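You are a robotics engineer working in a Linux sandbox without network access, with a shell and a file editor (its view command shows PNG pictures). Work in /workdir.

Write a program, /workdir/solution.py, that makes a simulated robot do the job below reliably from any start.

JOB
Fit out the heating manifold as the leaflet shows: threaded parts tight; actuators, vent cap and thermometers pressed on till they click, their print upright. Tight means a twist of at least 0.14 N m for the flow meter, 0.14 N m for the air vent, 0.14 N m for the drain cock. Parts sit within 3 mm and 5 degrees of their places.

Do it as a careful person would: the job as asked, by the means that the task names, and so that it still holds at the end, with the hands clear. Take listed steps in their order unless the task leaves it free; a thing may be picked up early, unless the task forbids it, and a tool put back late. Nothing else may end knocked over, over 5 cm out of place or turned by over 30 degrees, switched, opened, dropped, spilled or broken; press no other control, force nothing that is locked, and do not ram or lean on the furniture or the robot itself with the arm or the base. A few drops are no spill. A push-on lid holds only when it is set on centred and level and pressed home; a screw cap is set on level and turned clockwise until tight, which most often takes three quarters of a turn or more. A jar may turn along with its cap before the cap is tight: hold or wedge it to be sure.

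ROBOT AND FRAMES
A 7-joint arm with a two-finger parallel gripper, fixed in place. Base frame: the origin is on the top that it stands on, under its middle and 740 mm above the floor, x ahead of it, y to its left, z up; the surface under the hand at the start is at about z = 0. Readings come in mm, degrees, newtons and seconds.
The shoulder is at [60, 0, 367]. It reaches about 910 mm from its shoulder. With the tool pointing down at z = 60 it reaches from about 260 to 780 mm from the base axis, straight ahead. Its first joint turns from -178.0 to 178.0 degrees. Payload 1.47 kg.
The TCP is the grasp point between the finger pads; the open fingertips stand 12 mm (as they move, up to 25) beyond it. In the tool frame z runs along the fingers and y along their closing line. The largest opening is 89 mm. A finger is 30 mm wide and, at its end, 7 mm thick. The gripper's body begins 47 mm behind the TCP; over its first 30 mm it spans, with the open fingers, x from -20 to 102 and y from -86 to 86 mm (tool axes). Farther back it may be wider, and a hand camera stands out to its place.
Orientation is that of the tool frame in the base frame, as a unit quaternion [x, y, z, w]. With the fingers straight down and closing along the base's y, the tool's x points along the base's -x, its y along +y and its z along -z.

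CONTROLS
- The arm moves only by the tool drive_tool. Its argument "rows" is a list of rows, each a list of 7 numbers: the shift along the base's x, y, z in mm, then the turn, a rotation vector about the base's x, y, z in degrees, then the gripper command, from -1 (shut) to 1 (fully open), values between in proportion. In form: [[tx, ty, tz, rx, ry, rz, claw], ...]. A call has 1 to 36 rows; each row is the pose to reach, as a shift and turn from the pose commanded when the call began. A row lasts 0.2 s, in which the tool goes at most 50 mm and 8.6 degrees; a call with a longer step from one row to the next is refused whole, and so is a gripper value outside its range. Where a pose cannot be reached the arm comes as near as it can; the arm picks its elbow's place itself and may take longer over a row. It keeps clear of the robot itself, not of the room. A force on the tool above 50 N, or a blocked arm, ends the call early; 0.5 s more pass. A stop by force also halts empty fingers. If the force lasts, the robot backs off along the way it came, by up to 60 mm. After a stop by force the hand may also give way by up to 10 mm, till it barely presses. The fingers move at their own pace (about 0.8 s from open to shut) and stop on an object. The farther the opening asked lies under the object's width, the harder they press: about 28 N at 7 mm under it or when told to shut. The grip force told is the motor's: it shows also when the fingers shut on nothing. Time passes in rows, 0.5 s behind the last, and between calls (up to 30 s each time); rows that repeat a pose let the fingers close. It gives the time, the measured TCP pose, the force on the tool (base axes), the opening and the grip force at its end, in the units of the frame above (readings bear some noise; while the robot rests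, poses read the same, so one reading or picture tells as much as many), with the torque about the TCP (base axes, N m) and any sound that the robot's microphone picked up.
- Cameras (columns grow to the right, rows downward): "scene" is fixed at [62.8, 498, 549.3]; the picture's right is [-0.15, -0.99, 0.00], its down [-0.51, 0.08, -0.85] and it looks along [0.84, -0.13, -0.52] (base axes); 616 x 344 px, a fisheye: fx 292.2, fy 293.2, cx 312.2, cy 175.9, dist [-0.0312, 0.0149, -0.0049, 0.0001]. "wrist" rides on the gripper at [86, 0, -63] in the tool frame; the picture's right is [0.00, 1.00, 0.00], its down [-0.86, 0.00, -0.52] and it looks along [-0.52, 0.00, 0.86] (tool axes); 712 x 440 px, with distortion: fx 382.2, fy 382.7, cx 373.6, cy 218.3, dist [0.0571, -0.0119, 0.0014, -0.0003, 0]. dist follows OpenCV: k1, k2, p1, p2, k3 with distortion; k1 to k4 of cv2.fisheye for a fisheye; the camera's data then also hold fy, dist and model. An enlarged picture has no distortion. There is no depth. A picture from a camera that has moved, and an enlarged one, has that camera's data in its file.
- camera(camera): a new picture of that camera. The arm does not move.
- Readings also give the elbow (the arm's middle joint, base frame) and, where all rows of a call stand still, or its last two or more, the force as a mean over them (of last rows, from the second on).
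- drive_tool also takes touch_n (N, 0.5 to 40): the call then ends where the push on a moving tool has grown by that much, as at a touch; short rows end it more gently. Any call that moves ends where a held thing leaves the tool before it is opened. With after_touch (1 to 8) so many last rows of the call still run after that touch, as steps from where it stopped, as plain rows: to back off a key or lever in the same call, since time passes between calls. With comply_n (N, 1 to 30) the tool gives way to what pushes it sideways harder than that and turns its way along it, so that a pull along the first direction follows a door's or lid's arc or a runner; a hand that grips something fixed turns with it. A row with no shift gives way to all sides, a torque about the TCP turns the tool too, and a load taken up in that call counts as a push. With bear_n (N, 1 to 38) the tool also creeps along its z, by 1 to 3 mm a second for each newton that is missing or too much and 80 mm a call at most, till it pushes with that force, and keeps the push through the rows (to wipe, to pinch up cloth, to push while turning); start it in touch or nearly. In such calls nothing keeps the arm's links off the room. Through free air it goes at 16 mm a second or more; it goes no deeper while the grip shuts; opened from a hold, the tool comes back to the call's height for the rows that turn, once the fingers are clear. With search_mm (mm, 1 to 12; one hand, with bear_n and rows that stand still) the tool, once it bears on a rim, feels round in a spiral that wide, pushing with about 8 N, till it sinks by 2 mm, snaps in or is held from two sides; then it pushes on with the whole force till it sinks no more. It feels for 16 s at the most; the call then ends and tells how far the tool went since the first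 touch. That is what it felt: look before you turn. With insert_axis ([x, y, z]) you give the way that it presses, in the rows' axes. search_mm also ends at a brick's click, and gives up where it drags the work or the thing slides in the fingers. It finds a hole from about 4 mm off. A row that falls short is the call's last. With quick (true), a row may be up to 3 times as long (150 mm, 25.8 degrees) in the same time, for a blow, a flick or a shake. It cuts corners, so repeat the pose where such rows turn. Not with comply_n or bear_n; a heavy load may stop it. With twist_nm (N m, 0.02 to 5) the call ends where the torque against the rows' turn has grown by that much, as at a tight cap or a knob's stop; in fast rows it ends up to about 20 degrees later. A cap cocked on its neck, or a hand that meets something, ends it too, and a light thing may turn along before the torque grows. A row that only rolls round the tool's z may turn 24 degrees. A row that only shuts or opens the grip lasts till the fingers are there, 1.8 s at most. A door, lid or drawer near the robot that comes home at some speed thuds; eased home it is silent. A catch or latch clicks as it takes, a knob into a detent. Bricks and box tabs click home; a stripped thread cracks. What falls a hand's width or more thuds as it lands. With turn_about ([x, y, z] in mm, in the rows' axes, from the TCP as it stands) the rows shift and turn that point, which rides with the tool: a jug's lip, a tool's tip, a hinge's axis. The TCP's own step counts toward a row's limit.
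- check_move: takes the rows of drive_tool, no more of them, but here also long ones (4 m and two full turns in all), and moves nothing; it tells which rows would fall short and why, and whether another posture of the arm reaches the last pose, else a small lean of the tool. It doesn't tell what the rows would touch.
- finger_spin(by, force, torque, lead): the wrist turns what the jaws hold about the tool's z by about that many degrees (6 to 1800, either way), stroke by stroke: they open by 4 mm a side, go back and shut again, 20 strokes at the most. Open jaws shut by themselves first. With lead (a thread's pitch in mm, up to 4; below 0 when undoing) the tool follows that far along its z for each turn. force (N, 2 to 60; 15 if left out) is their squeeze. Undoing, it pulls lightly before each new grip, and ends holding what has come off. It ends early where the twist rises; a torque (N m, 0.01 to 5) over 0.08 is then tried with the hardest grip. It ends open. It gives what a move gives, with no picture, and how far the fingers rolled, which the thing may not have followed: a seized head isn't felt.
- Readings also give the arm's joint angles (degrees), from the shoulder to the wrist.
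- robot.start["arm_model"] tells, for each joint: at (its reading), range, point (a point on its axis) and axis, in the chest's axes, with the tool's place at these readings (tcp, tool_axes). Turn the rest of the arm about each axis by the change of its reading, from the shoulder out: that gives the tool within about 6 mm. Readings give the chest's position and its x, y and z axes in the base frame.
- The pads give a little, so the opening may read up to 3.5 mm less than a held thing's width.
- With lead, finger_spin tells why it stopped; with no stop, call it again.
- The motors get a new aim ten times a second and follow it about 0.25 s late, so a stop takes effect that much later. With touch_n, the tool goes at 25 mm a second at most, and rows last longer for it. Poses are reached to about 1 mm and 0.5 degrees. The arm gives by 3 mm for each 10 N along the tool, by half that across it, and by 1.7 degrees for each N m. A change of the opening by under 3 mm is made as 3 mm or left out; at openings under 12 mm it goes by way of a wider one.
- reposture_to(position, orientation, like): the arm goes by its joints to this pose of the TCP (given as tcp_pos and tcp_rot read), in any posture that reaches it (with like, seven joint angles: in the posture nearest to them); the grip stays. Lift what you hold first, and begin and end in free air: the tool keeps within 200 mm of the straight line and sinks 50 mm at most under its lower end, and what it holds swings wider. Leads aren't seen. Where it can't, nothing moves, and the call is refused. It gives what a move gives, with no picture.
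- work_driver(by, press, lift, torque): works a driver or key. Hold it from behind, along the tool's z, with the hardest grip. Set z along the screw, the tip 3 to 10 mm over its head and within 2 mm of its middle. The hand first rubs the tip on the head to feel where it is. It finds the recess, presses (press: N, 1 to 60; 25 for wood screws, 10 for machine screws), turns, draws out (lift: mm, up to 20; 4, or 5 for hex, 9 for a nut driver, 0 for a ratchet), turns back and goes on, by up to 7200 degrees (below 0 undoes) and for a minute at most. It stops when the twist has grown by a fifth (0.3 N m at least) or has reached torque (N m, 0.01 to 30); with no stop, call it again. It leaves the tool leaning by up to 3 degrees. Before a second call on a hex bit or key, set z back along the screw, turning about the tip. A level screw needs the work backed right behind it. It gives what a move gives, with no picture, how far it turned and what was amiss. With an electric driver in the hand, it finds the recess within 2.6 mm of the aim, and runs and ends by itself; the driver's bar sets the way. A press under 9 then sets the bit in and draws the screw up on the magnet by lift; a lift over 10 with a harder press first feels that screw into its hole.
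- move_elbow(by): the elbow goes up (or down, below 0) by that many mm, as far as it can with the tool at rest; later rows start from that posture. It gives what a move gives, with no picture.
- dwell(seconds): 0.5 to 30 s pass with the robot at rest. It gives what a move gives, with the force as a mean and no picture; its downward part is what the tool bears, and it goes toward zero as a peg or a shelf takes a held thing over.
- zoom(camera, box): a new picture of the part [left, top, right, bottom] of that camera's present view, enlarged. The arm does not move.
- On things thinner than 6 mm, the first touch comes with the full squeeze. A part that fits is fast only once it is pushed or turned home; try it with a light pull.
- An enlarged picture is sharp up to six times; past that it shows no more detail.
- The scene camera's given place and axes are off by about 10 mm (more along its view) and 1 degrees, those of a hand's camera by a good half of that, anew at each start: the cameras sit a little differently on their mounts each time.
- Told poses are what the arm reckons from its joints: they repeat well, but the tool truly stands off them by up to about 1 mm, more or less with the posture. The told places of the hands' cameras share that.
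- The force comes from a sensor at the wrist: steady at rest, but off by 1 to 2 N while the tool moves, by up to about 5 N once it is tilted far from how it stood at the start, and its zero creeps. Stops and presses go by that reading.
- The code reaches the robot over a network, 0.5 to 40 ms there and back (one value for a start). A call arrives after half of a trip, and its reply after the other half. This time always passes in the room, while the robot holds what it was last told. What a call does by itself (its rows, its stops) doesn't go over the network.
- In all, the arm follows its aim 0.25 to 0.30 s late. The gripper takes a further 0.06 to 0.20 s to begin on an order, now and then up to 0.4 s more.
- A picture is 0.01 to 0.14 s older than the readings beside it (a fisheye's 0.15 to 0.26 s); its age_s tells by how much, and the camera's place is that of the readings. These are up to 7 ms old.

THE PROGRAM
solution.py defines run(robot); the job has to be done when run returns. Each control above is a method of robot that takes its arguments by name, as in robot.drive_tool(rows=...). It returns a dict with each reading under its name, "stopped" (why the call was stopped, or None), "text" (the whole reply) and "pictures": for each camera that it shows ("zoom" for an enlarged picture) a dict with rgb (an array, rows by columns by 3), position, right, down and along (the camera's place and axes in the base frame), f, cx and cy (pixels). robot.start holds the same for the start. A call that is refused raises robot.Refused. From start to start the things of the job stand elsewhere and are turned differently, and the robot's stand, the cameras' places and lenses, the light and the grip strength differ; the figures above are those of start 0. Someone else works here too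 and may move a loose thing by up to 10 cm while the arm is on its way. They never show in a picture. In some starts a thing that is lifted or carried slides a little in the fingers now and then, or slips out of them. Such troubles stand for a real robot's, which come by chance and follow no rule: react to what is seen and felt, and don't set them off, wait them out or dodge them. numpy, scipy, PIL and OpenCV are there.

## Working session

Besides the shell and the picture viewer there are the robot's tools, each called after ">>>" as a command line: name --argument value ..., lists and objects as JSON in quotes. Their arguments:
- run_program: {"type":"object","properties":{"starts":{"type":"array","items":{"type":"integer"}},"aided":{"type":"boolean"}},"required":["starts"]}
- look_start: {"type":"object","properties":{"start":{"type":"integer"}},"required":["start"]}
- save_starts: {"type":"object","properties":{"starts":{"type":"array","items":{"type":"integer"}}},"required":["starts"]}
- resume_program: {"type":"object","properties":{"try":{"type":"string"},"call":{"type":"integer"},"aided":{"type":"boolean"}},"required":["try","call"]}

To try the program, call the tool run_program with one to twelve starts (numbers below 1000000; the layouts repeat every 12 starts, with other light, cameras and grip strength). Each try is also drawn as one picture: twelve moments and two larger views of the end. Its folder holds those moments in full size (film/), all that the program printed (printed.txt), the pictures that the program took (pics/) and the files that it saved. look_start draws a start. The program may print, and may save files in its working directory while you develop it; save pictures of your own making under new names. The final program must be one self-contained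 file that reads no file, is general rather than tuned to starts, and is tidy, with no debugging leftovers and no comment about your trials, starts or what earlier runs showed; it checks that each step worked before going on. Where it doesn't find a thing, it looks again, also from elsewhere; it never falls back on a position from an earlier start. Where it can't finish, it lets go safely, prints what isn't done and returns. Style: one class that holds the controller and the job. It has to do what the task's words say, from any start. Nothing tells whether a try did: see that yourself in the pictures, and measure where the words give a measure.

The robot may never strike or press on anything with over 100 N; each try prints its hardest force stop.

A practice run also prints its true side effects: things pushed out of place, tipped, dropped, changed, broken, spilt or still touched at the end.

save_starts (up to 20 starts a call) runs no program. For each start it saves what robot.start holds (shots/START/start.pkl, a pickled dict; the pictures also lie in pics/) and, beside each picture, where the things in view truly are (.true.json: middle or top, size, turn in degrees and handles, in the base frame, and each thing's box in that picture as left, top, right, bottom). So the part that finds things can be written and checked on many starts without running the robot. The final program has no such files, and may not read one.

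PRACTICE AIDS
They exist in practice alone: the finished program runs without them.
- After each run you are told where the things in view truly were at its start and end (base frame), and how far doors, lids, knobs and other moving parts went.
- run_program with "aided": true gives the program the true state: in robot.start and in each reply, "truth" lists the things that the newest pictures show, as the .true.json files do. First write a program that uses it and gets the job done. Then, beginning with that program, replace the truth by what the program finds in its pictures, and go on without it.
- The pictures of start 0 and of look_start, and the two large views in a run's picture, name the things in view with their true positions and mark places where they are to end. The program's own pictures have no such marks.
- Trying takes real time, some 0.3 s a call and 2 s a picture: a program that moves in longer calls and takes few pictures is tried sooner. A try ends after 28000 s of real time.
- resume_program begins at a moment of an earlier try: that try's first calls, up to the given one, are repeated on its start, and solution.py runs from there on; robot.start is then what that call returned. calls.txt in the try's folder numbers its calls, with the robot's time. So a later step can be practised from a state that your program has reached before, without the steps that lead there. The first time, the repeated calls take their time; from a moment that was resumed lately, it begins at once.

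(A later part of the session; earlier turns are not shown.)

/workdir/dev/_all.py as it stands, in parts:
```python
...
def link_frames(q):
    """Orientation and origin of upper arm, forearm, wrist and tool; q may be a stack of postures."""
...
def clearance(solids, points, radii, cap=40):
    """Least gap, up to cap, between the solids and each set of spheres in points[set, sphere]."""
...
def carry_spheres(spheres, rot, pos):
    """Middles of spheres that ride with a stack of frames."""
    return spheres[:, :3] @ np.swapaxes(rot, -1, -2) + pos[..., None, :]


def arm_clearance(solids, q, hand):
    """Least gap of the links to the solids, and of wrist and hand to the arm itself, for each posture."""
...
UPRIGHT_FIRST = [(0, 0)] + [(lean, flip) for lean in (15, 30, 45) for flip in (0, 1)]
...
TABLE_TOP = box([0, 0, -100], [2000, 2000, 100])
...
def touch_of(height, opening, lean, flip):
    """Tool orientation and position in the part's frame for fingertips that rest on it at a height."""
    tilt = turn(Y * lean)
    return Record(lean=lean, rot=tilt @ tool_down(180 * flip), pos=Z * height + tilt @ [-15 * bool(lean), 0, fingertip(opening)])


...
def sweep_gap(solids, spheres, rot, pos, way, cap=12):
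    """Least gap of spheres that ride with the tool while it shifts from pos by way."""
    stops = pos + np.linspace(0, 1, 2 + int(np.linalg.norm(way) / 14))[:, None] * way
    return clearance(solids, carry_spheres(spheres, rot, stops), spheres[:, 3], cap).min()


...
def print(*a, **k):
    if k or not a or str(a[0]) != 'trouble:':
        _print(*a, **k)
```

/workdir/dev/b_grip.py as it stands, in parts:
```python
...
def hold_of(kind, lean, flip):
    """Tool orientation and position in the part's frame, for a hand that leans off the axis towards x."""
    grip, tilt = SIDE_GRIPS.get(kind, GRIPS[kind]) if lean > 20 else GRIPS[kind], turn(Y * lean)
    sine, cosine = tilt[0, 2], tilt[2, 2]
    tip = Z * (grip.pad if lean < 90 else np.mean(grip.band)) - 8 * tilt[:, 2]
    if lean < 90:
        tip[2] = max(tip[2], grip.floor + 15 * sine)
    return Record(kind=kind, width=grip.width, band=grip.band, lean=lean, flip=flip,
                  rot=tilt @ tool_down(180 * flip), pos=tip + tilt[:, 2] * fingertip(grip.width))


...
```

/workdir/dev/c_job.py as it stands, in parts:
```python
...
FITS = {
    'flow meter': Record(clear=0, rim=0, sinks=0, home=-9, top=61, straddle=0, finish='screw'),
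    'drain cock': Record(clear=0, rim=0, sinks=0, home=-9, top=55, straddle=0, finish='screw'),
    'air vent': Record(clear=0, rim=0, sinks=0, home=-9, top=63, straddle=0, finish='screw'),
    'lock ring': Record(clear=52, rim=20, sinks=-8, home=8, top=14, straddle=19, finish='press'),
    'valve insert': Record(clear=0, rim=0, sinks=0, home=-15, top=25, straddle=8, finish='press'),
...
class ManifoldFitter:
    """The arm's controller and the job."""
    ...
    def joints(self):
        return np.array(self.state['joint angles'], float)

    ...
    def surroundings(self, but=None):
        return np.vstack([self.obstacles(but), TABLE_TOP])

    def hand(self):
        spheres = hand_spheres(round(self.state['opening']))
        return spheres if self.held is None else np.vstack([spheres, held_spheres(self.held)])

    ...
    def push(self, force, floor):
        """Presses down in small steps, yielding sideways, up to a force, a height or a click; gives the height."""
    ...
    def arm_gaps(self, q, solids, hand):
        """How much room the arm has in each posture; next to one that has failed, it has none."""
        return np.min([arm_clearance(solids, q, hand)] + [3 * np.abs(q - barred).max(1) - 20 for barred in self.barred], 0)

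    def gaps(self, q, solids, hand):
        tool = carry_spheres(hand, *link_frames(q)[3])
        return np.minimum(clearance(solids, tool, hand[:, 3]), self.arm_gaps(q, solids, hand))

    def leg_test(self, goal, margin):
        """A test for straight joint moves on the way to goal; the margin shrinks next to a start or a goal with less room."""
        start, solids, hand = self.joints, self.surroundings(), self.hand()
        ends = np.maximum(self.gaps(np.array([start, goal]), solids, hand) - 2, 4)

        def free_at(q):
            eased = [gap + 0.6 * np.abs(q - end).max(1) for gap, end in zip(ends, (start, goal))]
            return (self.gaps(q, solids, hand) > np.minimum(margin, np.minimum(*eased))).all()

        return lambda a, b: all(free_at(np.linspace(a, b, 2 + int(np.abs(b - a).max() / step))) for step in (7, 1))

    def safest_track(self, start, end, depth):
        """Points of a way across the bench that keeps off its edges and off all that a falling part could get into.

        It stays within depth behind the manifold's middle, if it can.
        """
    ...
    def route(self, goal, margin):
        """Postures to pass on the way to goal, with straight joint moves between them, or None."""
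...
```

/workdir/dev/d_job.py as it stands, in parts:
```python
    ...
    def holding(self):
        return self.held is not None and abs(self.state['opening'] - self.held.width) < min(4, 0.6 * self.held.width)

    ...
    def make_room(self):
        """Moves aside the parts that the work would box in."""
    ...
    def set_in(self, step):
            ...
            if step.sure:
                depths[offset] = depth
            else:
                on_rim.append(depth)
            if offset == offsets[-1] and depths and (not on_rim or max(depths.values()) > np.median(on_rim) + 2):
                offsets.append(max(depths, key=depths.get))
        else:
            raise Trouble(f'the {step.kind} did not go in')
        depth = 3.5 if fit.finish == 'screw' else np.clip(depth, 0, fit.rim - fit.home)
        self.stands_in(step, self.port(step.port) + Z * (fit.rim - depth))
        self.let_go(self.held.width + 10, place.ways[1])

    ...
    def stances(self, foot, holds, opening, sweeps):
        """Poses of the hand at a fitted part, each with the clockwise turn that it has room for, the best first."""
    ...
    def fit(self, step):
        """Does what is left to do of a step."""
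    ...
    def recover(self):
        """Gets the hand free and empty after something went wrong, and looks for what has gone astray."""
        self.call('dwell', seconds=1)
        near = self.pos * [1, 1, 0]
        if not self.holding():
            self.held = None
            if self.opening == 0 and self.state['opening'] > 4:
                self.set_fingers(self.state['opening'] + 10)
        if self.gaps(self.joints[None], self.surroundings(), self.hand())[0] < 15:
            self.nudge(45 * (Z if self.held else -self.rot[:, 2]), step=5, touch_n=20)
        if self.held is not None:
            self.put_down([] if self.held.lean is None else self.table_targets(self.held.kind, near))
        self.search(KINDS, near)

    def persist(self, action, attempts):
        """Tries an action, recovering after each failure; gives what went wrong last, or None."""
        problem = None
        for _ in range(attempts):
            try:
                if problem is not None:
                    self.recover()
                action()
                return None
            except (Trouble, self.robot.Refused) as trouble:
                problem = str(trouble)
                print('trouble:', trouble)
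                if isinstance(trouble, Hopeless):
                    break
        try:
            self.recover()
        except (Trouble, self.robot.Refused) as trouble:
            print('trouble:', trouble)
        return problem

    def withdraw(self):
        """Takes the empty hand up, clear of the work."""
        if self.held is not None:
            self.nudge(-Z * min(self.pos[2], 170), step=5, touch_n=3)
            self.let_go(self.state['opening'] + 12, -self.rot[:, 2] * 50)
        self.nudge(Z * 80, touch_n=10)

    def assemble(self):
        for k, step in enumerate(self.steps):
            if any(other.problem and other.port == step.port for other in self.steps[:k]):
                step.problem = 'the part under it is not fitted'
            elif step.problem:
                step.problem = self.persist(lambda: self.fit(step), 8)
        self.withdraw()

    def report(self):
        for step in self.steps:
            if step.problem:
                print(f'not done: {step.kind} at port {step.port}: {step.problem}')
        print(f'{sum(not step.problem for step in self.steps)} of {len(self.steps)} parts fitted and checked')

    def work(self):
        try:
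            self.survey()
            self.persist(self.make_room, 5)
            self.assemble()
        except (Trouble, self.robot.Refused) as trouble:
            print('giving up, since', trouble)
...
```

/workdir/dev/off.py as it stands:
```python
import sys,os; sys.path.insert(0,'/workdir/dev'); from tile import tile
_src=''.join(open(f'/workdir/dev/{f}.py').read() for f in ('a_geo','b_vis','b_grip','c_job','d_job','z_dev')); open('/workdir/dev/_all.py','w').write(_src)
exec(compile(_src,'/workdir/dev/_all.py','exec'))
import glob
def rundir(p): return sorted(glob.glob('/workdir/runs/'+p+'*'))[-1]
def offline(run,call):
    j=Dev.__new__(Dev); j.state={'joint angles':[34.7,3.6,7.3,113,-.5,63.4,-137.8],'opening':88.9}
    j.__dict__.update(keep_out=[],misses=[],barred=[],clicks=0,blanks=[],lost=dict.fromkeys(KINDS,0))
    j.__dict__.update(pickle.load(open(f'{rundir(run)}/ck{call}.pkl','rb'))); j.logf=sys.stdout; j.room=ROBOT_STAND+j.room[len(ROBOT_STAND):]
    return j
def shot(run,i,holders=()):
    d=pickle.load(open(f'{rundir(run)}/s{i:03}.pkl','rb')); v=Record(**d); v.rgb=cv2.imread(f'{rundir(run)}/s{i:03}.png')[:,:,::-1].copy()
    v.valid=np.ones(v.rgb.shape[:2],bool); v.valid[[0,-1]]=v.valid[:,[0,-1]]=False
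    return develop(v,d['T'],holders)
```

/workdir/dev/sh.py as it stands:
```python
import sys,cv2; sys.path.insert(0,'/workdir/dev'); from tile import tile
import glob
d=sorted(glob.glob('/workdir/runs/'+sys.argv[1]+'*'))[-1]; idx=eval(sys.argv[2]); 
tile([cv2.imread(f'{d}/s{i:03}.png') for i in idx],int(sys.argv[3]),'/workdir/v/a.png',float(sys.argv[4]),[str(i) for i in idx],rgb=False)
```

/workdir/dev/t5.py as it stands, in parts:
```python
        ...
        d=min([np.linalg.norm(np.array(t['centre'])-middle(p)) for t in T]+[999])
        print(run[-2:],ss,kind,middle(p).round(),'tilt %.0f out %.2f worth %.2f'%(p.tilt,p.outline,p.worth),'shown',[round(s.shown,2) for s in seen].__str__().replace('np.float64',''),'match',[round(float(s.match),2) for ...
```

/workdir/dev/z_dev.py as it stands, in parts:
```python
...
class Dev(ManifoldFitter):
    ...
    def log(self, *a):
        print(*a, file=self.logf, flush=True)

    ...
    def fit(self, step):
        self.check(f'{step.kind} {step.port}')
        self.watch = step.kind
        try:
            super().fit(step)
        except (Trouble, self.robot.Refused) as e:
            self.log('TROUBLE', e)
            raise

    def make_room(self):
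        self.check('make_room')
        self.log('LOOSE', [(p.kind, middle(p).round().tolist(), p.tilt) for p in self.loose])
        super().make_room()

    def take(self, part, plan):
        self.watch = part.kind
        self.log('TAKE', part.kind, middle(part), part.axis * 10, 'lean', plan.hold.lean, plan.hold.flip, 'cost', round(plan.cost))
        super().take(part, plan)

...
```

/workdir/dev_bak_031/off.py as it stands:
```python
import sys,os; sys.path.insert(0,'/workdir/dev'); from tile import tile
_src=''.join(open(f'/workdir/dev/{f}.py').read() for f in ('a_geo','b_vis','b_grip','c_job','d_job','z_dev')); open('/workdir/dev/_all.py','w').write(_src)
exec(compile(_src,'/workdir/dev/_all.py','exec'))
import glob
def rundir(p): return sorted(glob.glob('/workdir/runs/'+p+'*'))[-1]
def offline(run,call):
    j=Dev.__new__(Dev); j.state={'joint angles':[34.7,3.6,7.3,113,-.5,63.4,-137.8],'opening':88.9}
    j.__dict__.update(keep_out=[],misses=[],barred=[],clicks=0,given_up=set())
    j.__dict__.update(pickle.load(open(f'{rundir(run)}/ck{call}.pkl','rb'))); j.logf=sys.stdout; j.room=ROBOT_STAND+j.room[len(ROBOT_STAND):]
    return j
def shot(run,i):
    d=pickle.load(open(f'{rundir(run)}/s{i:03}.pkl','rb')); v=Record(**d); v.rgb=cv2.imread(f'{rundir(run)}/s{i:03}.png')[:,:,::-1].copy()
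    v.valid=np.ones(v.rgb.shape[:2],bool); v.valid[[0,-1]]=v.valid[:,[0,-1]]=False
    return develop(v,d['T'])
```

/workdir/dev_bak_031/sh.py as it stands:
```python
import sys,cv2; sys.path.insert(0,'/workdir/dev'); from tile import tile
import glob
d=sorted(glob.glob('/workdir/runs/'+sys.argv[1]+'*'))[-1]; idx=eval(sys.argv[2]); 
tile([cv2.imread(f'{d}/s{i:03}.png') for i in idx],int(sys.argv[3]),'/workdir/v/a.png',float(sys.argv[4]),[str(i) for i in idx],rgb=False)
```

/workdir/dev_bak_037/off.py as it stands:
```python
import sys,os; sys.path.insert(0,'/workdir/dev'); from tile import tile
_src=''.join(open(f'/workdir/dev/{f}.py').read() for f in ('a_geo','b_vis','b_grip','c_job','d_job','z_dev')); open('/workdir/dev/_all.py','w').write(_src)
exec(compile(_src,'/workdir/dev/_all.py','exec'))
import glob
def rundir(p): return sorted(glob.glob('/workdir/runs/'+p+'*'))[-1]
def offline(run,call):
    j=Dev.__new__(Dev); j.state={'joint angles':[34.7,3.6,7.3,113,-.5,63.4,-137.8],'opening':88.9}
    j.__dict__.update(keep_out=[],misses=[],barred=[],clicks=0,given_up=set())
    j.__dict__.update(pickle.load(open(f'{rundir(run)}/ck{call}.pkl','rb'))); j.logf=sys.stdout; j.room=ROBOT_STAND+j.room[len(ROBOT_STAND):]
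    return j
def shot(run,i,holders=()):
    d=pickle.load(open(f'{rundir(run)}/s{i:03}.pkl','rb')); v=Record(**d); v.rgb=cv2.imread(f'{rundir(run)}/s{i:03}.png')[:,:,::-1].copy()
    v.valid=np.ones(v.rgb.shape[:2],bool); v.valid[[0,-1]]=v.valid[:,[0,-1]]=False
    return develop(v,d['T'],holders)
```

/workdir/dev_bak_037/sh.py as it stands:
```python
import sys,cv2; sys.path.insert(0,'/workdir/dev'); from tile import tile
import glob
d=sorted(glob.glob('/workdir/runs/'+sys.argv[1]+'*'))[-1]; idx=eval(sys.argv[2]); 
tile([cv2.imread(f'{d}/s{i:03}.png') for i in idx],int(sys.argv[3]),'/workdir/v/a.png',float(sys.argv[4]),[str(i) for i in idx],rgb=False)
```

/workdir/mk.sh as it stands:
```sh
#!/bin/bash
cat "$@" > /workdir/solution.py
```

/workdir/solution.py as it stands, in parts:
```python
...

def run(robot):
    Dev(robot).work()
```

```bash
cd /workdir && ./lg 040_start25 725 763 | sed 's/np.float64//; s/array//; s/the force on the tool.*//' | cut -c1-135 | head -44; cat > dev/t.py <<'E'
exec(open('/workdir/dev/off.py').read())
for c in (710,713,716,719,722,725):
    j=offline('040_start25',c); q=j.joints[None]; S=j.surroundings(); h=j.hand()
    print(c,j.joints,'hand',clearance(S,carry_spheres(h,*link_frames(q)[3]),h[:,3]),'arm',arm_clearance(S,q,h),'arm w/o solids',arm_clearance(np.array([TABLE_TOP]),q,h),'barred',len(j.barred),min([np.abs(q-b).max() for b in j.barred]+[99]))
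    print('    per solid',[(k,round(float(arm_clearance(S[k:k+1],q,h)[0]))) for k in range(6)])
E
OMP_NUM_THREADS=1 python3 dev/t.py
```

```text
725 t=1438 drive {touch_n: 20 n: 9 [3.2 -11.1 43.5 0 0 0 -0.8]} p [ 199.1 -184.8 429.3] F [0.6 0 0.6] w 7.2
CHECK 725 valve insert 6
726 t=1438 drive {n: 1 [0 0 0 0 0 0 -0.8]} p [ 199.1 -184.8 429.2] F [0.7 0.2 0.5] w 7.2
727 t=1440 repos [-67 -34 37 151 32 84 -14] p [290.6 -43.2 266.2] F [0.9 0.1 0.8] w 7.2
727 reposture_to {} REFUSED it found no way there; nothing moved [-67.3 -34.5 37.4 151.2 32. 83.9 -14.1] [-72.1 -46.4 47.9 176.2 28.5 5
728 t=1441 repos [-70 -41 43 164 30 70 -36] p [240.7 -81.7 205. ] F [0.3 0.2 0.4] w 7.2
728 reposture_to {} REFUSED it found no way there; nothing moved [-69.8 -40.8 42.8 163.8 30.3 70. -36. ] [-72.1 -46.4 47.9 176.2 28.5 5
729 t=1442 repos [-68 -42 42 170 27 62 -45] p [ 209. -103.9 180.5] F [0.2 0.6 0.3] w 7.2
729 reposture_to {} REFUSED it found no way there; nothing moved [-68.1 -42. 42.1 170.4 26.9 61.6 -45.1] [-72.1 -46.4 47.9 176.2 28.5 5
730 t=1456 repos [-67 -8 29 152 43 54 4] p [ 352.1 -110.9 186.4] F [1.9 0.2 1.5] w 7.2
731 t=1458 repos [-44 -29 -37 171 22 34 13] p [ 198.2 -232.2 181.2] F [1.4 -0.2 0.9] w 7.2
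732 t=1459 repos [ -8 -55 -53 175 -22 14 43] p [ 347.3 -199.2 298.9] F [2.1 -1.1 0.6] w 7.2
733 t=1461 repos [-15 -50 -54 176 -35 59 61] p [ 182. -118.1 161.9] F [0.7 0 0.7] w 7.2
735 t=1464 drive {touch_n: 3 n: 15 [0.6 -0.6 -58 0.2 0.2 0.1 -0.8]} p [ 183.1 -119.2 117.1] F [0.6 0.5 1] w 7.2 stopped in row 14: touc
736 t=1465 drive {n: 1 [0 0 40 0 0 0 -0.8]} p [ 182.3 -118.6 157. ] F [0.8 0.1 0.5] w 7.2
737 t=1466 drive {n: 1 [0 0 0 0 0 0 -0.8]} p [ 182.3 -118.8 157. ] F [0.7 0.3 0.8] w 7.2
738 t=1468 repos [-25 -27 -33 163 -12 67 21] p [ 161.6 -140.8 189.2] F [1 0.5 0.7] w 7.2
739 t=1469 repos [-30 -37 -29 175 -14 53 34] p [ 180.4 -119.1 162. ] F [0.6 0.1 0.7] w 7.2
741 t=1472 drive {touch_n: 3 n: 15 [0.1 0.2 -58.1 0 0.2 0.1 -0.8]} p [ 180.3 -118.9 116.7] F [0.8 0.3 1.4] w 7.2 stopped in row 14: tou
742 t=1473 drive {n: 1 [0 0 -2 0 0 0 -0.8]} p [ 180.4 -118.9 116.6] F [-0.7 2.5 8.7] w 7.2
743 t=1474 drive {n: 1 [-0.2 0.2 -2 0 0 0 -0.8]} p [ 180.6 -118.8 116.5] F [-2.1 5.3 17.4] w 7.2
744 t=1474 drive {n: 1 [-0.3 0.5 -2 0 0 0 -0.8]} p [ 180.5 -118.8 116.5] F [-2.2 6.8 25] w 7.2
745 t=1475 drive {n: 1 [-0.3 0.6 -0.7 0 0 0 -0.8]} p [ 180.7 -118.7 116.4] F [-3.1 4.1 23.6] w 7.5
746 t=1476 drive {n: 1 [-0.4 0.4 -0.7 0 0 0 -0.8]} p [ 180.5 -118.7 116.4] F [-1.6 7 28.1] w 7.2
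747 t=1477 drive {n: 1 [-0.2 0.7 -0.7 0 0 0 -0.8]} p [ 180.6 -118.6 116.3] F [-2.3 4.6 26.8] w 7.2
748 t=1478 drive {n: 1 [-0.3 0.4 -0.7 0 0 0 -0.8]} p [ 180.6 -118.5 116.2] F [-2.9 5.7 31] w 7.5
749 t=1478 drive {n: 1 [-0.4 0.5 -0.7 0 0 0 -0.8]} p [ 180.5 -118.7 116.1] F [-2.1 6.4 34.3] w 7.5
750 t=1479 drive {n: 1 [-0.3 0.6 -0.7 0 0 0 -0.8]} p [ 180.3 -117.8 113.3] F [0.1 1.9 21.6] w 7.2
751 t=1480 drive {n: 1 [-0.1 0.2 -1.1 0 0 0 -0.8]} p [ 180.1 -117.5 111.4] F [-1.2 1.8 21.4] w 7.2
752 t=1481 drive {n: 1 [-0.2 0.2 -1.2 0 0 0 -0.8]} p [ 180. -117.1 110.3] F [-1.2 2.9 23] w 7.2
753 t=1482 drive {n: 1 [-0.2 0.3 -0.7 0 0 0 -0.8]} p [ 180. -117.1 110.3] F [-1 2.9 23.2] w 7.2
754 t=1482 drive {n: 1 [-0.2 0.3 -0.7 0 0 0 -0.8]} p [ 179.9 -117. 110.1] F [-1.6 3.6 27] w 7.2
755 t=1483 drive {n: 1 [-0.2 0.3 -0.7 0 0 0 -0.8]} p [ 180. -117. 110.1] F [-1.6 3.7 27.2] w 7.2
756 t=1484 drive {n: 1 [-0.2 0.3 -0.7 0 0 0 -0.8]} p [ 179.9 -116.9 110. ] F [-1.1 4.1 30.5] w 7.2
757 t=1485 drive {n: 1 [-0.2 0.4 -0.7 0 0 0 -0.8]} p [ 179.9 -116.9 110. ] F [-1.6 5.9 35.3] w 7.2
758 t=1485 drive {n: 1 [-0.2 0.6 -0.7 0 0 0 -0.8]} p [ 179.9 -116.9 109.9] F [-0.3 6.8 38.8] w 7.2
759 t=1486 drive {n: 1 [-0.1 0.6 -0.7 0 0 0 -0.8]} p [ 179.8 -116.9 109.9] F [-0.5 6.9 38.8] w 7.2
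760 t=1487 drive {n: 1 [-0.1 0.7 -0.7 0 0 0 -0.8]} p [ 179.9 -116.8 109.9] F [-1.6 5.5 42.4] w 7.2
761 t=1488 drive {n: 1 [-0.2 0.5 -0.7 0 0 0 -0.8]} p [ 180. -116.8 109.8] F [-2.1 8.1 48.1] w 7.2
762 t=1489 drive {n: 1 [4.4 -8.3 16.8 0 0 0 -0.8]} p [ 180.4 -118.4 114.8] F [0.8 0.5 0.1] w 7.2
763 t=1490 drive {n: 2 [0 0 50 0 0 0 -0.8]} p [ 180.4 -118.3 164.9] F [1.1 0.1 0.3] w 7.2
CHECK 763 valve insert 7
TAKE valve insert [ 102.5 -540. 14.5] [ 0. 0. 10.] lean 30 0 cost 4
710 [-49.6 -41.3  -3.4 169.8   3.6  65.2  20.8] hand [40.] arm [-12.5] arm w/o solids [40.] barred 0 99
    per solid [(0, 40), (1, 40), (2, 40), (3, 40), (4, -13), (5, 40)]
713 [-53.9 -43.3   0.  163.1   5.2  74.1  18.7] hand [40.] arm [-25.5] arm w/o solids [40.] barred 16 20.472269227429564
    per solid [(0, 40), (1, 40), (2, 40), (3, 40), (4, -26), (5, 40)]
716 [-54.1 -43.1  -0.8 155.7   4.3  81.4  18.9] hand [40.] arm [-25.1] arm w/o solids [40.] barred 33 22.872679895289842
    per solid [(0, 40), (1, 40), (2, 40), (3, 40), (4, -25), (5, 40)]
719 [-54.  -41.7  -1.5 147.9   3.8  87.8  19.1] hand [40.] arm [-19.2] arm w/o solids [40.] barred 49 27.773851018567612
    per solid [(0, 40), (1, 40), (2, 40), (3, 40), (4, -19), (5, 40)]
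722 [-53.8 -39.4  -2.2 139.4   3.3  94.   19.2] hand [40.] arm [-9.1] arm w/o solids [40.] barred 66 30.85728501245041
    per solid [(0, 40), (1, 40), (2, 40), (3, 40), (4, -9), (5, 35)]
725 [-53.5 -36.1  -2.9 130.3   2.9  99.8  19.2] hand [40.] arm [6.] arm w/o solids [40.] barred 82 32.90626302538748
    per solid [(0, 40), (1, 40), (2, 40), (3, 40), (4, 6), (5, 31)]
```

```bash
cd /workdir && f() { sed 's/np.float64//; s/array//; s/the force on the tool.*//; s/drive //; s/n: 1 //; s/ 0 0 0 -[01][.0-9]*\]//' | cut -c1-115; }; ./lg 040_start25 1116 1160 | grep -v repos | f | head -48; echo; ./tr 040_start15 22 200 | f | tail -26
```

```text
1116 t=1919 {[0 0 0 0 0 0 0.1]} p [378.4 -67. 156.3] F [0.7 -0.1 -0.2] w 48.4
1119 t=1921 {[0.1 0.5 0 0.1 0.1 0.2 0.1]} p [377.2 -67.2 151.9] F [0.5 -0.1 -0.2] w 48.4
1120 t=1923 {touch_n: 5 n: 10 [0.4 0.3 -45 0.1 0.1 0.2 0.1]} p [377.6 -66.6 106.8] F [0.4 -0.1 -0.1] w 48.4
1121 t=1925 {[0 0 0} p [377.8 -66.7 107.1] F [0.2 0 0.1] w 39.3
1122 t=1926 {[0 0 0} p [377.8 -66.7 107.1] F [0.3 -0.1 0] w 39.3
1123 t=1929 {n: 14 [0 0 0 0 0 -104.1 -1]} p [378.2 -66.3 107. ] F [2.5 2.2 0] w 39.3
1124 t=1930 {[0 0 0 0 0 0 0.1]} p [377.5 -66.9 106.8] F [0.4 0.3 -0.1] w 48.8
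1125 t=1932 {n: 3 [0 0 45 0 0 0 0.1]} p [377.3 -67.1 151.7] F [0.4 0.2 -0.5] w 48.8
 TRUE {centre: [378 -66 80] yaw: -135 tilt: 2 foot_top_z: [65 95]}
1127 t=1933 {[0 0 0} p [377.5 -67.1 151.9] F [0.5 0.3 -0.3] w 0.0
1131 t=1939 {touch_n: 3 n: 15 [0 0.2 -58.6 0.3 0 0 -1]} p [377.3 -72.5 122.6] F [2.2 0.4 1.4] w 0.0 stopped in row 
1132 t=1940 {[0 0 -2} p [377.8 -74. 121.5] F [2.2 0.5 2] w 0.0
1133 t=1941 {[0 0 -2} p [377.7 -74.4 121.3] F [1 0.5 7.4] w 0.0
1134 t=1942 {[-0.1 0 -2} p [377.5 -74.3 120.7] F [0.3 0.4 12] w 0.0
1135 t=1942 {[-0.2 0 -2} p [377.6 -74.8 120.1] F [-0.5 0.3 16.5] w 0.0
1136 t=1943 {[-0.3 0 -2} p [377.7 -75.3 119.2] F [-1.1 1.3 21] w 0.0
1137 t=1944 {[-0.3 0.1 -1.3} p [377. -74.8 116.4] F [0.6 0.5 14.8] w 0.0 heard: snap
1138 t=1945 {[0.9 -0.1 4.8} p [377.1 -73.8 116.3] F [2.2 -0.1 1.7] w 0.0
1139 t=1946 {n: 2 [0 0 50} p [377.3 -73.2 167. ] F [2 0.2 1] w 0.0
TROUBLE the red thermometer did not go home
RECOVER
1140 t=1947 dwell {seconds: 1} p [377.6 -73.4 166.7] F [2 0.1 1] w 0.0
CHECK 1140 red thermometer 4
1141 t=1948 {[0 0 0} p [377.6 -73.4 166.7] F [2 0.2 1] w 0.0
1145 t=1954 {touch_n: 3 n: 14 [0.7 -0.3 -52.1 -0.1 -0.2 -0.1 -1]} p [378.2 -67.5 112.9] F [-0.1 0 0.5] w 0.0 stoppe
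1146 t=1955 {[0 0 40} p [377.9 -67.3 153.3] F [0.1 0 0] w 0.0
 TRUE {centre: [378 -67 73] yaw: -135 tilt: 0 foot_top_z: [59 88]}
1148 t=1956 {[0 0 0} p [378. -67.3 153.1] F [0.2 0.1 -0.1] w 0.0
1152 t=1963 {touch_n: 3 n: 14 [-0.4 0.4 -52.8 -0.1 -0.2 0 -1]} p [375.3 -73.2 116.3] F [2.1 0 2.1] w 0.0 stopped in
1153 t=1963 {[0 0 -2} p [375.2 -73.1 116.2] F [1 0.8 7.7] w 0.0
1154 t=1964 {[-0.1 0.1 -2} p [375.3 -73.2 116.1] F [-0.3 1.4 14.5] w 0.0
1155 t=1965 {[-0.2 0.1 -2} p [375.5 -73. 115.5] F [-0.1 1.1 16.3] w 0.0
1156 t=1966 {[-0.2 0.1 -2} p [375.4 -73. 115.4] F [-1.6 1.9 23.7] w 0.0
1157 t=1966 {[-0.4 0.2 -0.7} p [375.3 -72.9 115.3] F [-2.5 2.3 26.9] w 0.0
1158 t=1967 {[-0.5 0.2 -0.7} p [375.2 -72.9 115.2] F [-2.6 2.6 26.9] w 0.0
1159 t=1968 {[-0.5 0.3 -0.7} p [375.1 -72.9 115.2] F [-1.8 1.9 29.4] w 0.0
1160 t=1969 {[-0.4 0.2 -0.7} p [375.1 -72.9 115.2] F [-2.3 2.2 32.5] w 0.0

 SEEN None
TROUBLE the air vent is not where it was
--
788 t=1306 {[0.1 -0.1 -0.1} p [220.6 41. 109.8] F [0.3 0.6 -0.9] w 21.6
789 t=1307 {[0 0 0} p [220.6 40.9 109.8] F [0.1 0.5 -0.9] w 31.6
790 t=1309 {n: 4 [12.5 3.3 48.3} p [232.5 43.6 158.4] F [0.1 0.5 -0.9] w 31.6
791 t=1310 {[0 0 0} p [232.6 43.6 158.3] F [0.2 0.6 -0.9] w 7.2
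792 t=1311 repos [ 40 -42 -29 176 -25 61 6] p [210.8 36.5 166.6] F [-0.1 0.3 -0.6] w 7.2
794 t=1314 {touch_n: 3 n: 16 [0.3 -0.3 -62.7 0.2 0.2 -0.2 -0.8]} p [211.2 36.2 123. ] F [0.1 0.5 -0.8] w 7.2 stoppe
795 t=1315 {[0 0 -2} p [211.6 36. 122.4] F [-0.3 0.3 2.2] w 7.2
796 t=1316 {[0 0 -2} p [213.4 37. 121.4] F [0.4 1.9 5.2] w 7.2
797 t=1317 {[0 0.1 -2} p [214. 37.6 120.5] F [0.5 2 8] w 7.2
798 t=1318 {[0 0.2 -2} p [214.9 38. 119.6] F [-0.1 4.1 13.5] w 7.2
799 t=1318 {[0 0.4 -2} p [214.9 38.4 119.5] F [-1.6 0.6 18.8] w 7.2
800 t=1319 {[-0.2 0 -1.3} p [214.9 38.4 119.4] F [-2 1.3 22.4] w 7.2
801 t=1320 {[-0.2 0.1 -0.7} p [214.9 38.3 119.4] F [-3.3 0.9 26.6] w 7.2
802 t=1320 {[-0.3 0 -0.7} p [214.9 38.3 119.3] F [-4.7 0.5 30.7] w 7.6
803 t=1321 {[-0.5 0 -0.7} p [214.7 38.5 119.3] F [-4.8 -2.2 34] w 7.2
804 t=1322 {[-0.5 -0.3 -0.7} p [214.6 38.5 119.3] F [-3.9 -0.5 33.3] w 7.2
805 t=1323 {[-0.4 -0.1 -0.7} p [214.6 38.4 119.2] F [-5.2 -0.9 37.2] w 7.2
806 t=1323 {[-0.5 -0.1 -0.7} p [214.5 38.4 119.2] F [-5.2 -0.9 37.2] w 7.2
807 t=1324 {[-0.5 -0.1 -0.7} p [214.5 38.1 119.1] F [-5.7 0.6 40.3] w 7.6
808 t=1325 {[-0.6 0 -0.7} p [214.1 38. 119.1] F [-6.2 -1.4 44.2] w 7.6
809 t=1326 {[3.7 -0.1 16.2} p [211.1 36.2 122.3] F [0.4 0.6 -0.9] w 7.2
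810 t=1327 {n: 2 [0 0 50} p [211. 36.4 172.6] F [0.4 0.5 -0.8] w 7.2
TROUBLE the valve insert did not go home
```

```bash
cd /workdir && f() { sed 's/np.float64//; s/array//; s/the force on the tool.*//; s/drive //; s/n: 1 //; s/ 0 0 0 -[01][.0-9]*\]//' | cut -c1-135; }; ./tr 040_start29 11 200 | f | head -26; echo; ./tr 040_start25 11 200 | f | head -12; echo; ./tr 040_start15 9 200 | f | head -10; grep -a -B3 "SEEN None" runs/040_start15/log.txt | grep -a shot
```

```text
TAKE lock ring [767.9 422.4 7. ] [ 0. 0. 10.] lean 55 1 cost 18
386 t=718 {[0 0 0} p [433.6 -10.4 163.5] F [-0.4 0.2 0] w 42.5
387 t=720 repos [ 17 26 -2 118 0 9 0] p [660.6 157.7 192.4] F [-0.5 1.1 0.4] w 42.5
388 t=721 repos [ 33 68 -2 86 1 -30 1] p [706.6 387.3 69.9] F [-0.1 0.6 1] w 42.5
 TRUE {centre: [767 422 7] yaw: -94 tilt: 0 foot_top_z: [0 14]}
 SEEN (([766.4 421.6 7. ]) (0.67))
391 t=722 {[8.2 4.6 -8.3 0.1 -0.1 0.1 -0]} p [714.9 391.3 61.6] F [-0.2 1.3 1.1] w 42.5
392 t=725 {touch_n: 5 n: 12 [39.6 23.5 -32.1 0.1 0 0 -0]} p [754.6 415. 29.5] F [-0.2 1.1 0.8] w 42.5
393 t=727 {[0 0 0} p [754.3 414.8 29. ] F [-0.1 1.1 0.9] w 0.0
394 t=728 {[0 0 0} p [754.3 414.8 29. ] F [-0.2 1.1 0.9] w 42.5
395 t=730 {n: 5 [-49.7 -28.7 40.2} p [704.4 386.3 69.6] F [0.1 1.2 0.8] w 42.5
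TROUBLE the fingers did not get round the lock ring
RECOVER
396 t=731 dwell {seconds: 1} p [704.2 386.3 69.6] F [-0.1 1.4 0.8] w 42.5
CHECK 396 lock ring 3
TAKE lock ring [766.4 421.6 7. ] [ 0. 0. 10.] lean 55 1 cost 18
397 t=733 {[0 0 0} p [704.2 386.3 69.6] F [-0.1 1.4 0.9] w 42.5
398 t=734 repos [ 33 68 -2 87 2 -30 1] p [704.2 386.3 69.6] F [-0.1 1.4 0.8] w 42.5
 TRUE {centre: [732 493 7] yaw: -94 tilt: 0 foot_top_z: [0 14]}
 SEEN None
TROUBLE the lock ring is not where it was
--
946 t=1517 repos [-119 16 56 165 -33 23 -14] p [ 206.5 -171. 63.2] F [-0.2 0 0.4] w 51.5
947 t=1518 repos [-148 33 71 166 -56 13 -2] p [ 273.3 -189.5 100.4] F [-0.4 0.9 0.6] w 51.5
 TRUE {centre: [312 -179 20] yaw: -21 tilt: 90 foot_top_z: [0 40]}
 SEEN (([ 311.8 -178.8 20. ]) (0.64))

TAKE lock ring [574.7 282.7 7. ] [ 0. 0. 10.] lean 0 0 cost 0
336 t=653 {[0 0 0} p [ 250.6 -194.5 165.9] F [-0.3 -0.1 0.1] w 42.4
337 t=655 repos [-13 3 5 131 -2 46 38] p [498.3 -72.2 229.7] F [-0.4 0 -0.1] w 42.4
338 t=658 repos [ 27 40 2 100 -2 40 30] p [574.7 281.2 98.3] F [-0.4 0 0.1] w 42.4
 TRUE {centre: [575 282 7] yaw: -37 tilt: 0 foot_top_z: [0 14]}
 SEEN (([574.4 282.3 7. ]) (0.72))
341 t=660 {[-0.3 1.1 -14.5 -0.1 0.1 0 -0]} p [574.8 284.1 83.7] F [-0.4 -0.1 -0.1] w 42.4
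342 t=662 {touch_n: 5 n: 12 [-0.4 -1.8 -55.9 0.1 -0.1 -0.1 -0]} p [574. 282.2 28. ] F [-0.2 0 -0.1] w 42.4
343 t=664 {[0 0 0} p [573.8 282.1 27.7] F [-0.5 0 -0.1] w 0.0
344 t=665 {[0 0 0} p [573.8 282.2 27.7] F [-0.3 0.2 0.1] w 42.4
345 t=667 {n: 5 [0 0 70} p [573.2 281.8 97.1] F [-0.5 -0.3 -0.2] w 42.4
TROUBLE the fingers did not get round the lock ring

548 t=960 {touch_n: 3 n: 13 [-0.3 -0.3 -51.2 0.1 0.1 0.2 -1]} p [210.3 -19.8 141.9] F [-0.4 0.8 0.6] w 0.0 stopped in row 13: touch;
549 t=961 {[0 0 40} p [209.5 -20.3 182.3] F [0 0.3 0.5] w 0.0
CHECK 549 air vent 0
TAKE air vent [ 22.1 322.2 31.5] [ 0. 0. 10.] lean 0 0 cost 0
550 t=963 {[0 0 0 0 0 0 0]} p [209.4 -20.2 182.2] F [-0.5 0.4 -0.3] w 46.8
551 t=964 repos [ 50 -25 -7 167 -10 44 0] p [242.5 159. 176.4] F [0 0.5 -0.2] w 46.8
552 t=966 repos [ 80 -3 17 159 2 24 -10] p [ 21.6 322.1 132.8] F [-0.2 0.7 -0.4] w 46.8
 TRUE {centre: [2 261 17] yaw: 90 tilt: 88 foot_top_z: [-5 38]}
 SEEN None
TROUBLE the air vent is not where it was
553 shot 26
```

```bash
cd /workdir && python3 - <<'E'
p='dev/c_job.py'; s=open(p).read()
old=s[s.index("    def gaps(self, q, solids, hand):"):s.index("        return lambda a, b: all(free_at")]
new='''    def leg_test(self, goal, margin):
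        """A test for straight joint moves on the way to goal; the margin shrinks next to a start or a goal with less room."""
        start, solids, hand = self.joints, self.surroundings(), self.hand()

        def gaps(q):
            tool = carry_spheres(hand, *link_frames(q)[3])
            return np.c_[clearance(solids, tool, hand[:, 3]), self.arm_gaps(q, solids, hand)]

        ends = np.maximum(gaps(np.array([start, goal])) - 2, [[4, -np.inf], [4, 4]])

        def free_at(q):
            eased = [gap + 0.6 * np.abs(q - end).max(1, keepdims=True) for gap, end in zip(ends, (start, goal))]
            return (gaps(q) > np.minimum(margin, np.minimum(*eased))).all()

'''
s=s.replace(old,new)
open(p,'w').write(s)
p='dev/d_job.py'; s=open(p).read()
s=s.replace("""        if self.gaps(self.joints[None], self.surroundings(), self.hand())[0] < 15:
""","""        if sweep_gap(self.surroundings(), self.hand(), self.rot, self.pos, 0 * Z, 20) < 15:
""")
s=s.replace("""        near = self.pos * [1, 1, 0]
        if not self.holding():""","""        near, self.barred = self.pos * [1, 1, 0], self.barred[-10:]
        if not self.holding():""")
s=s.replace("""        depth = 3.5 if fit.finish == 'screw' else""","""        if step.sure and step.kind == 'valve insert':
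            depth = rim - self.push(25, rim - 9)
        depth = 3.5 if fit.finish == 'screw' else""")
open(p,'w').write(s)
E
grep -n "self.gaps(" dev/c_job.py dev/d_job.py dev/z_dev.py dev/plan.py; cat > dev/t.py <<'E'
exec(open('/workdir/dev/off.py').read())
for c in (710,713,716):
    j=offline('040_start25',c); j.barred=[]; st=[s for s in j.steps if s.kind=='valve insert'][0]; fit=FITS[st.kind]
    for k,stance in enumerate(j.stances(st.part.foot,[touch_of(fit.top,fit.straddle,*l) for l in UPRIGHT_FIRST],8,(0,))):
        if k>2: break
        t=time.time(); r=next(filter(None,(j.route(stance.above,m) for m in (22,18,14,9))),None); print(c,k,stance.hold.lean,r and len(r),round(time.time()-t,1))
E
OMP_NUM_THREADS=1 python3 dev/t.py; grep -a -A8 "^TAKE actuator" runs/040_start15/log.txt | grep -a " shot " | head; grep -a -A12 "^CHECK .* blue thermometer" runs/040_start15/log.txt | grep -a " shot "; ls runs/040_start15/s*.png | tail -1
```

```text
710 0 15 1 0.0
710 1 15 1 0.0
710 2 15 1 0.0
713 0 15 1 0.0
713 1 15 1 0.0
713 2 15 1 0.0
716 0 15 1 0.0
716 1 15 1 0.0
716 2 15 1 0.0
974 shot 40
1012 shot 42
1051 shot 43
1084 shot 44
1086 shot 45
1088 shot 46
runs/040_start15/s057.png
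```

```bash
cd /workdir && python3 dev/sh.py 040_start15 "[40,42,43,48]" 2 0.9
```

```text
(no output)
```

View /workdir/v/a.png

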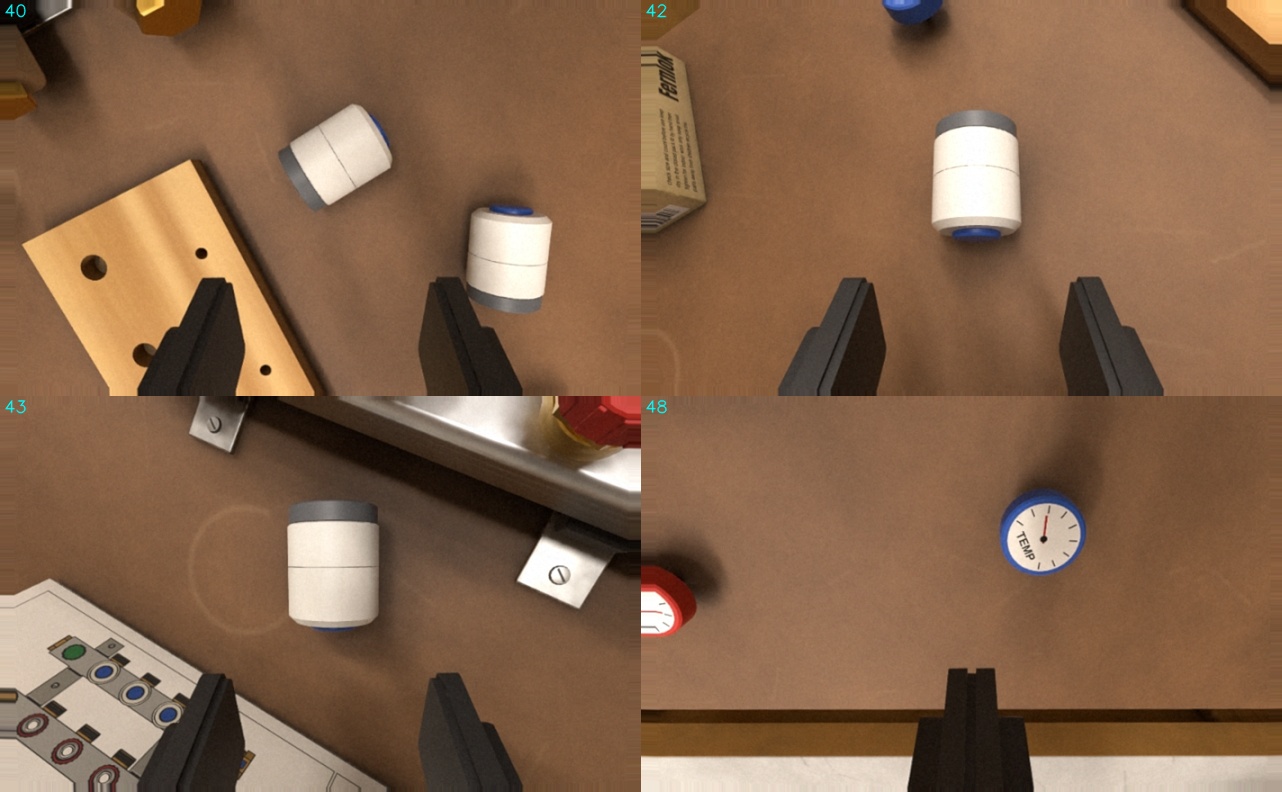

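```bash
cd /workdir && python3 - <<'E'
p='dev/d_job.py'; s=open(p).read()
old=s[s.index("    def persist(self, action, attempts):"):s.index("    def withdraw(self):")]
new='''    def attempt(self, *actions):
        """Carries out actions until one of them fails; gives what went wrong, or None."""
        try:
            for action in actions:
                action()
        except (Trouble, self.robot.Refused, ArithmeticError, LookupError, ValueError) as trouble:
            print('setback:', trouble)
            return trouble
        return None

    def persist(self, action, attempts):
        """Tries an action, recovering after each failure; gives what went wrong last, or None."""
        trouble = self.attempt(action)
        for _ in range(attempts - 1):
            if trouble is None or isinstance(trouble, Hopeless):
                break
            trouble = self.attempt(self.recover, action)
        if trouble is not None:
            self.attempt(self.recover)
        return trouble

'''
s=s.replace(old,new)
old=s[s.index("    def assemble(self):"):]
new='''    def assemble(self):
        for k, step in enumerate(self.steps):
            if any(other.problem and other.port == step.port for other in self.steps[:k]):
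                step.problem = 'the part under it is not fitted'
            elif step.problem:
                step.problem = self.persist(lambda: self.fit(step), 8)
        self.attempt(self.withdraw)

    def report(self):
        for step in self.steps:
            if step.problem:
                print(f'not done: {step.kind} at port {step.port}: {step.problem}')
        print(f'{sum(not step.problem for step in self.steps)} of {len(self.steps)} parts fitted and checked')

    def work(self):
        if self.attempt(self.survey) is None:
            self.persist(self.make_room, 5)
            self.assemble()
        self.report()
'''
s=s.replace(old,new)
open(p,'w').write(s)
p='dev/z_dev.py'; s=open(p).read()
s=s.replace("'trouble:'","'setback:'")
s=s.replace("""        except (Trouble, self.robot.Refused) as e:
            self.log('TROUBLE', e)""","""        except Exception as e:
            self.log('TROUBLE', e, '' if isinstance(e, (Trouble, self.robot.Refused)) else 'BUG ' + traceback.format_exc())""")
s=s.replace("""        except (Trouble, self.robot.Refused) as e:
            self.log('TROUBLE in recover', e)""","""        except Exception as e:
            self.log('TROUBLE in recover', e, '' if isinstance(e, (Trouble, self.robot.Refused)) else 'BUG ' + traceback.format_exc())""")
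s=s.replace("""        super().make_room()
""","""        try:
            super().make_room()
        except Exception as e:
            self.log('TROUBLE', e, '' if isinstance(e, (Trouble, self.robot.Refused)) else 'BUG ' + traceback.format_exc())
            raise
""")
open(p,'w').write(s)
open('dev/y_run.py','w').write('''

def run(robot):
    ManifoldFitter(robot).work()
''')
open('final','w').write('''#!/bin/bash
cd /workdir; ./mk.sh dev/a_geo.py dev/b_vis.py dev/b_grip.py dev/c_job.py dev/d_job.py dev/y_run.py; python3 -c "import solution"
''')
E
chmod +x final; ./final; python3 - <<'E'
import ast,re,collections
src=open('/workdir/solution.py').read(); t=ast.parse(src)
words=collections.Counter(re.findall(r'[A-Za-z_]\w*',src))
for n in ast.walk(t):
    if isinstance(n,(ast.FunctionDef,ast.ClassDef)) and words[n.name]<2: print('unused def',n.name)
    if isinstance(n,ast.Attribute) and words[n.attr]<2 and isinstance(n.ctx,ast.Store): print('unused attr',n.attr)
    if isinstance(n,ast.keyword) and n.arg and words[n.arg]<2: print('kw once',n.arg,end='; ')
    if isinstance(n,ast.Name) and isinstance(n.ctx,ast.Store) and words[n.id]<2: print('unused name',n.id)
    if isinstance(n,ast.FunctionDef):
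        st={x.id for x in ast.walk(n) if isinstance(x,ast.Name) and isinstance(x.ctx,ast.Store)}|{a.arg for a in n.args.args}
        ld={x.id for x in ast.walk(n) if isinstance(x,ast.Name) and isinstance(x.ctx,ast.Load)}
        if st-ld-{'_','self'}: print('unused local',n.name,st-ld-{'_','self'})
L=src.split('\n'); print(len(L),'lines;',sum(len(l)>120 for l in L),'over 120;',sum(len(l)>130 for l in L),'over 130')
E
```

```text
unused local hold_of {'cosine'}
unused def run
unused def __init__
unused name cosine
kw once invalid; kw once borderMode; kw once loss; kw once f_scale; kw once seconds; kw once weights; kw once indices; kw once return_predecessors; kw once twist_nm; 2183 lines; 57 over 120; 14 over 130
```

```bash
cd /workdir && sed -i 's/    sine, cosine = tilt\[0, 2\], tilt\[2, 2\]\n//' dev/b_grip.py && python3 - <<'E'
p='/workdir/dev/b_grip.py'; s=open(p).read()
s=s.replace("    sine, cosine = tilt[0, 2], tilt[2, 2]\n","").replace("grip.floor + 15 * sine)","grip.floor + 15 * tilt[0, 2])")
open(p,'w').write(s)
E
awk 'length>130 {print FILENAME":"FNR": "$0}' dev/a_geo.py dev/b_vis.py dev/b_grip.py dev/c_job.py dev/d_job.py; which black autopep8 yapf pyflakes 2>/dev/null
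```

```text
dev/b_vis.py:621:                 if sample(view.clear.astype(np.float32), project(view, port + circle(16, 0, np.arange(0, 360, 45))[0])[None]).min() > 0.9:
dev/b_grip.py:109:     cost = (30 * skew if square else 45) + 2 * max(0, 6 - bite) + 0.6 * abs(setting[2]) + 0.05 * abs(setting[1]) + 10 * (width < 6)
dev/c_job.py:171:         room = np.minimum(clearance(self.obstacles(), cells[:, None] + 70 * Z, np.zeros(1), 150), np.minimum(x + 340, 570 - np.abs(y)))
dev/c_job.py:273:         wanted = hand if opening is None else np.vstack([hand_spheres(round(width)) for width in np.linspace(self.state['opening'], opening, 4)])
dev/c_job.py:336:             picture = self.call('zoom', camera='wrist', box=np.r_[centre - half, centre + half].astype(int).tolist())['pictures']['zoom']
dev/c_job.py:484:                 if place is None and any(self.travel(q) for _, q in self.best_postures(pos, rot, self.obstacles(), self.hand())[:3]):
dev/c_job.py:504:             views.append(self.look_at(self.port(2) if side % 120 else self.port(1), 220, (24, 12), place[2] + side + np.array([0, 20, -20])))
dev/d_job.py:12:         if again.outline + 0.25 * np.clip(again.match, 0, 0.6) > 0.42 and all(other.outline < again.outline - 0.08 for other in rivals):
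dev/d_job.py:66:                     options.append(Record(frame=frame, foot=foot, rot=rot, pos=pos, ways=ways, cost=5 * (max(0, 10 - gap) + drop)))
dev/d_job.py:73:             reached = len(found) < most and self.reach(option.pos, option.rot, option.ways, solids, hand_spheres(opening), loaded_at)
dev/d_job.py:130:         return arm_clearance(self.surroundings(part), np.array(way[1:]), hand_spheres(grasp.opening)).min() > 3 and self.can_drive(poses)
dev/d_job.py:147:         above = self.look_at(middle(part), 190, (0, 12, 25), bearing(plan.rot[:, 0]) + np.arange(0, 360, 30)) if hidden or glancing else None
dev/d_job.py:207:             if self.travel(place.postures[1]) and self.can_drive([(place.pos + shift, place.rot) for shift in (-4 * Z, place.ways[1])]):
dev/d_job.py:242:                 for way in ways if sweep_gap(solids, np.c_[points[::9], 0 * points[::9, 0]], np.eye(3), 0.1 * way + Z, 0.9 * way) > 0]
```

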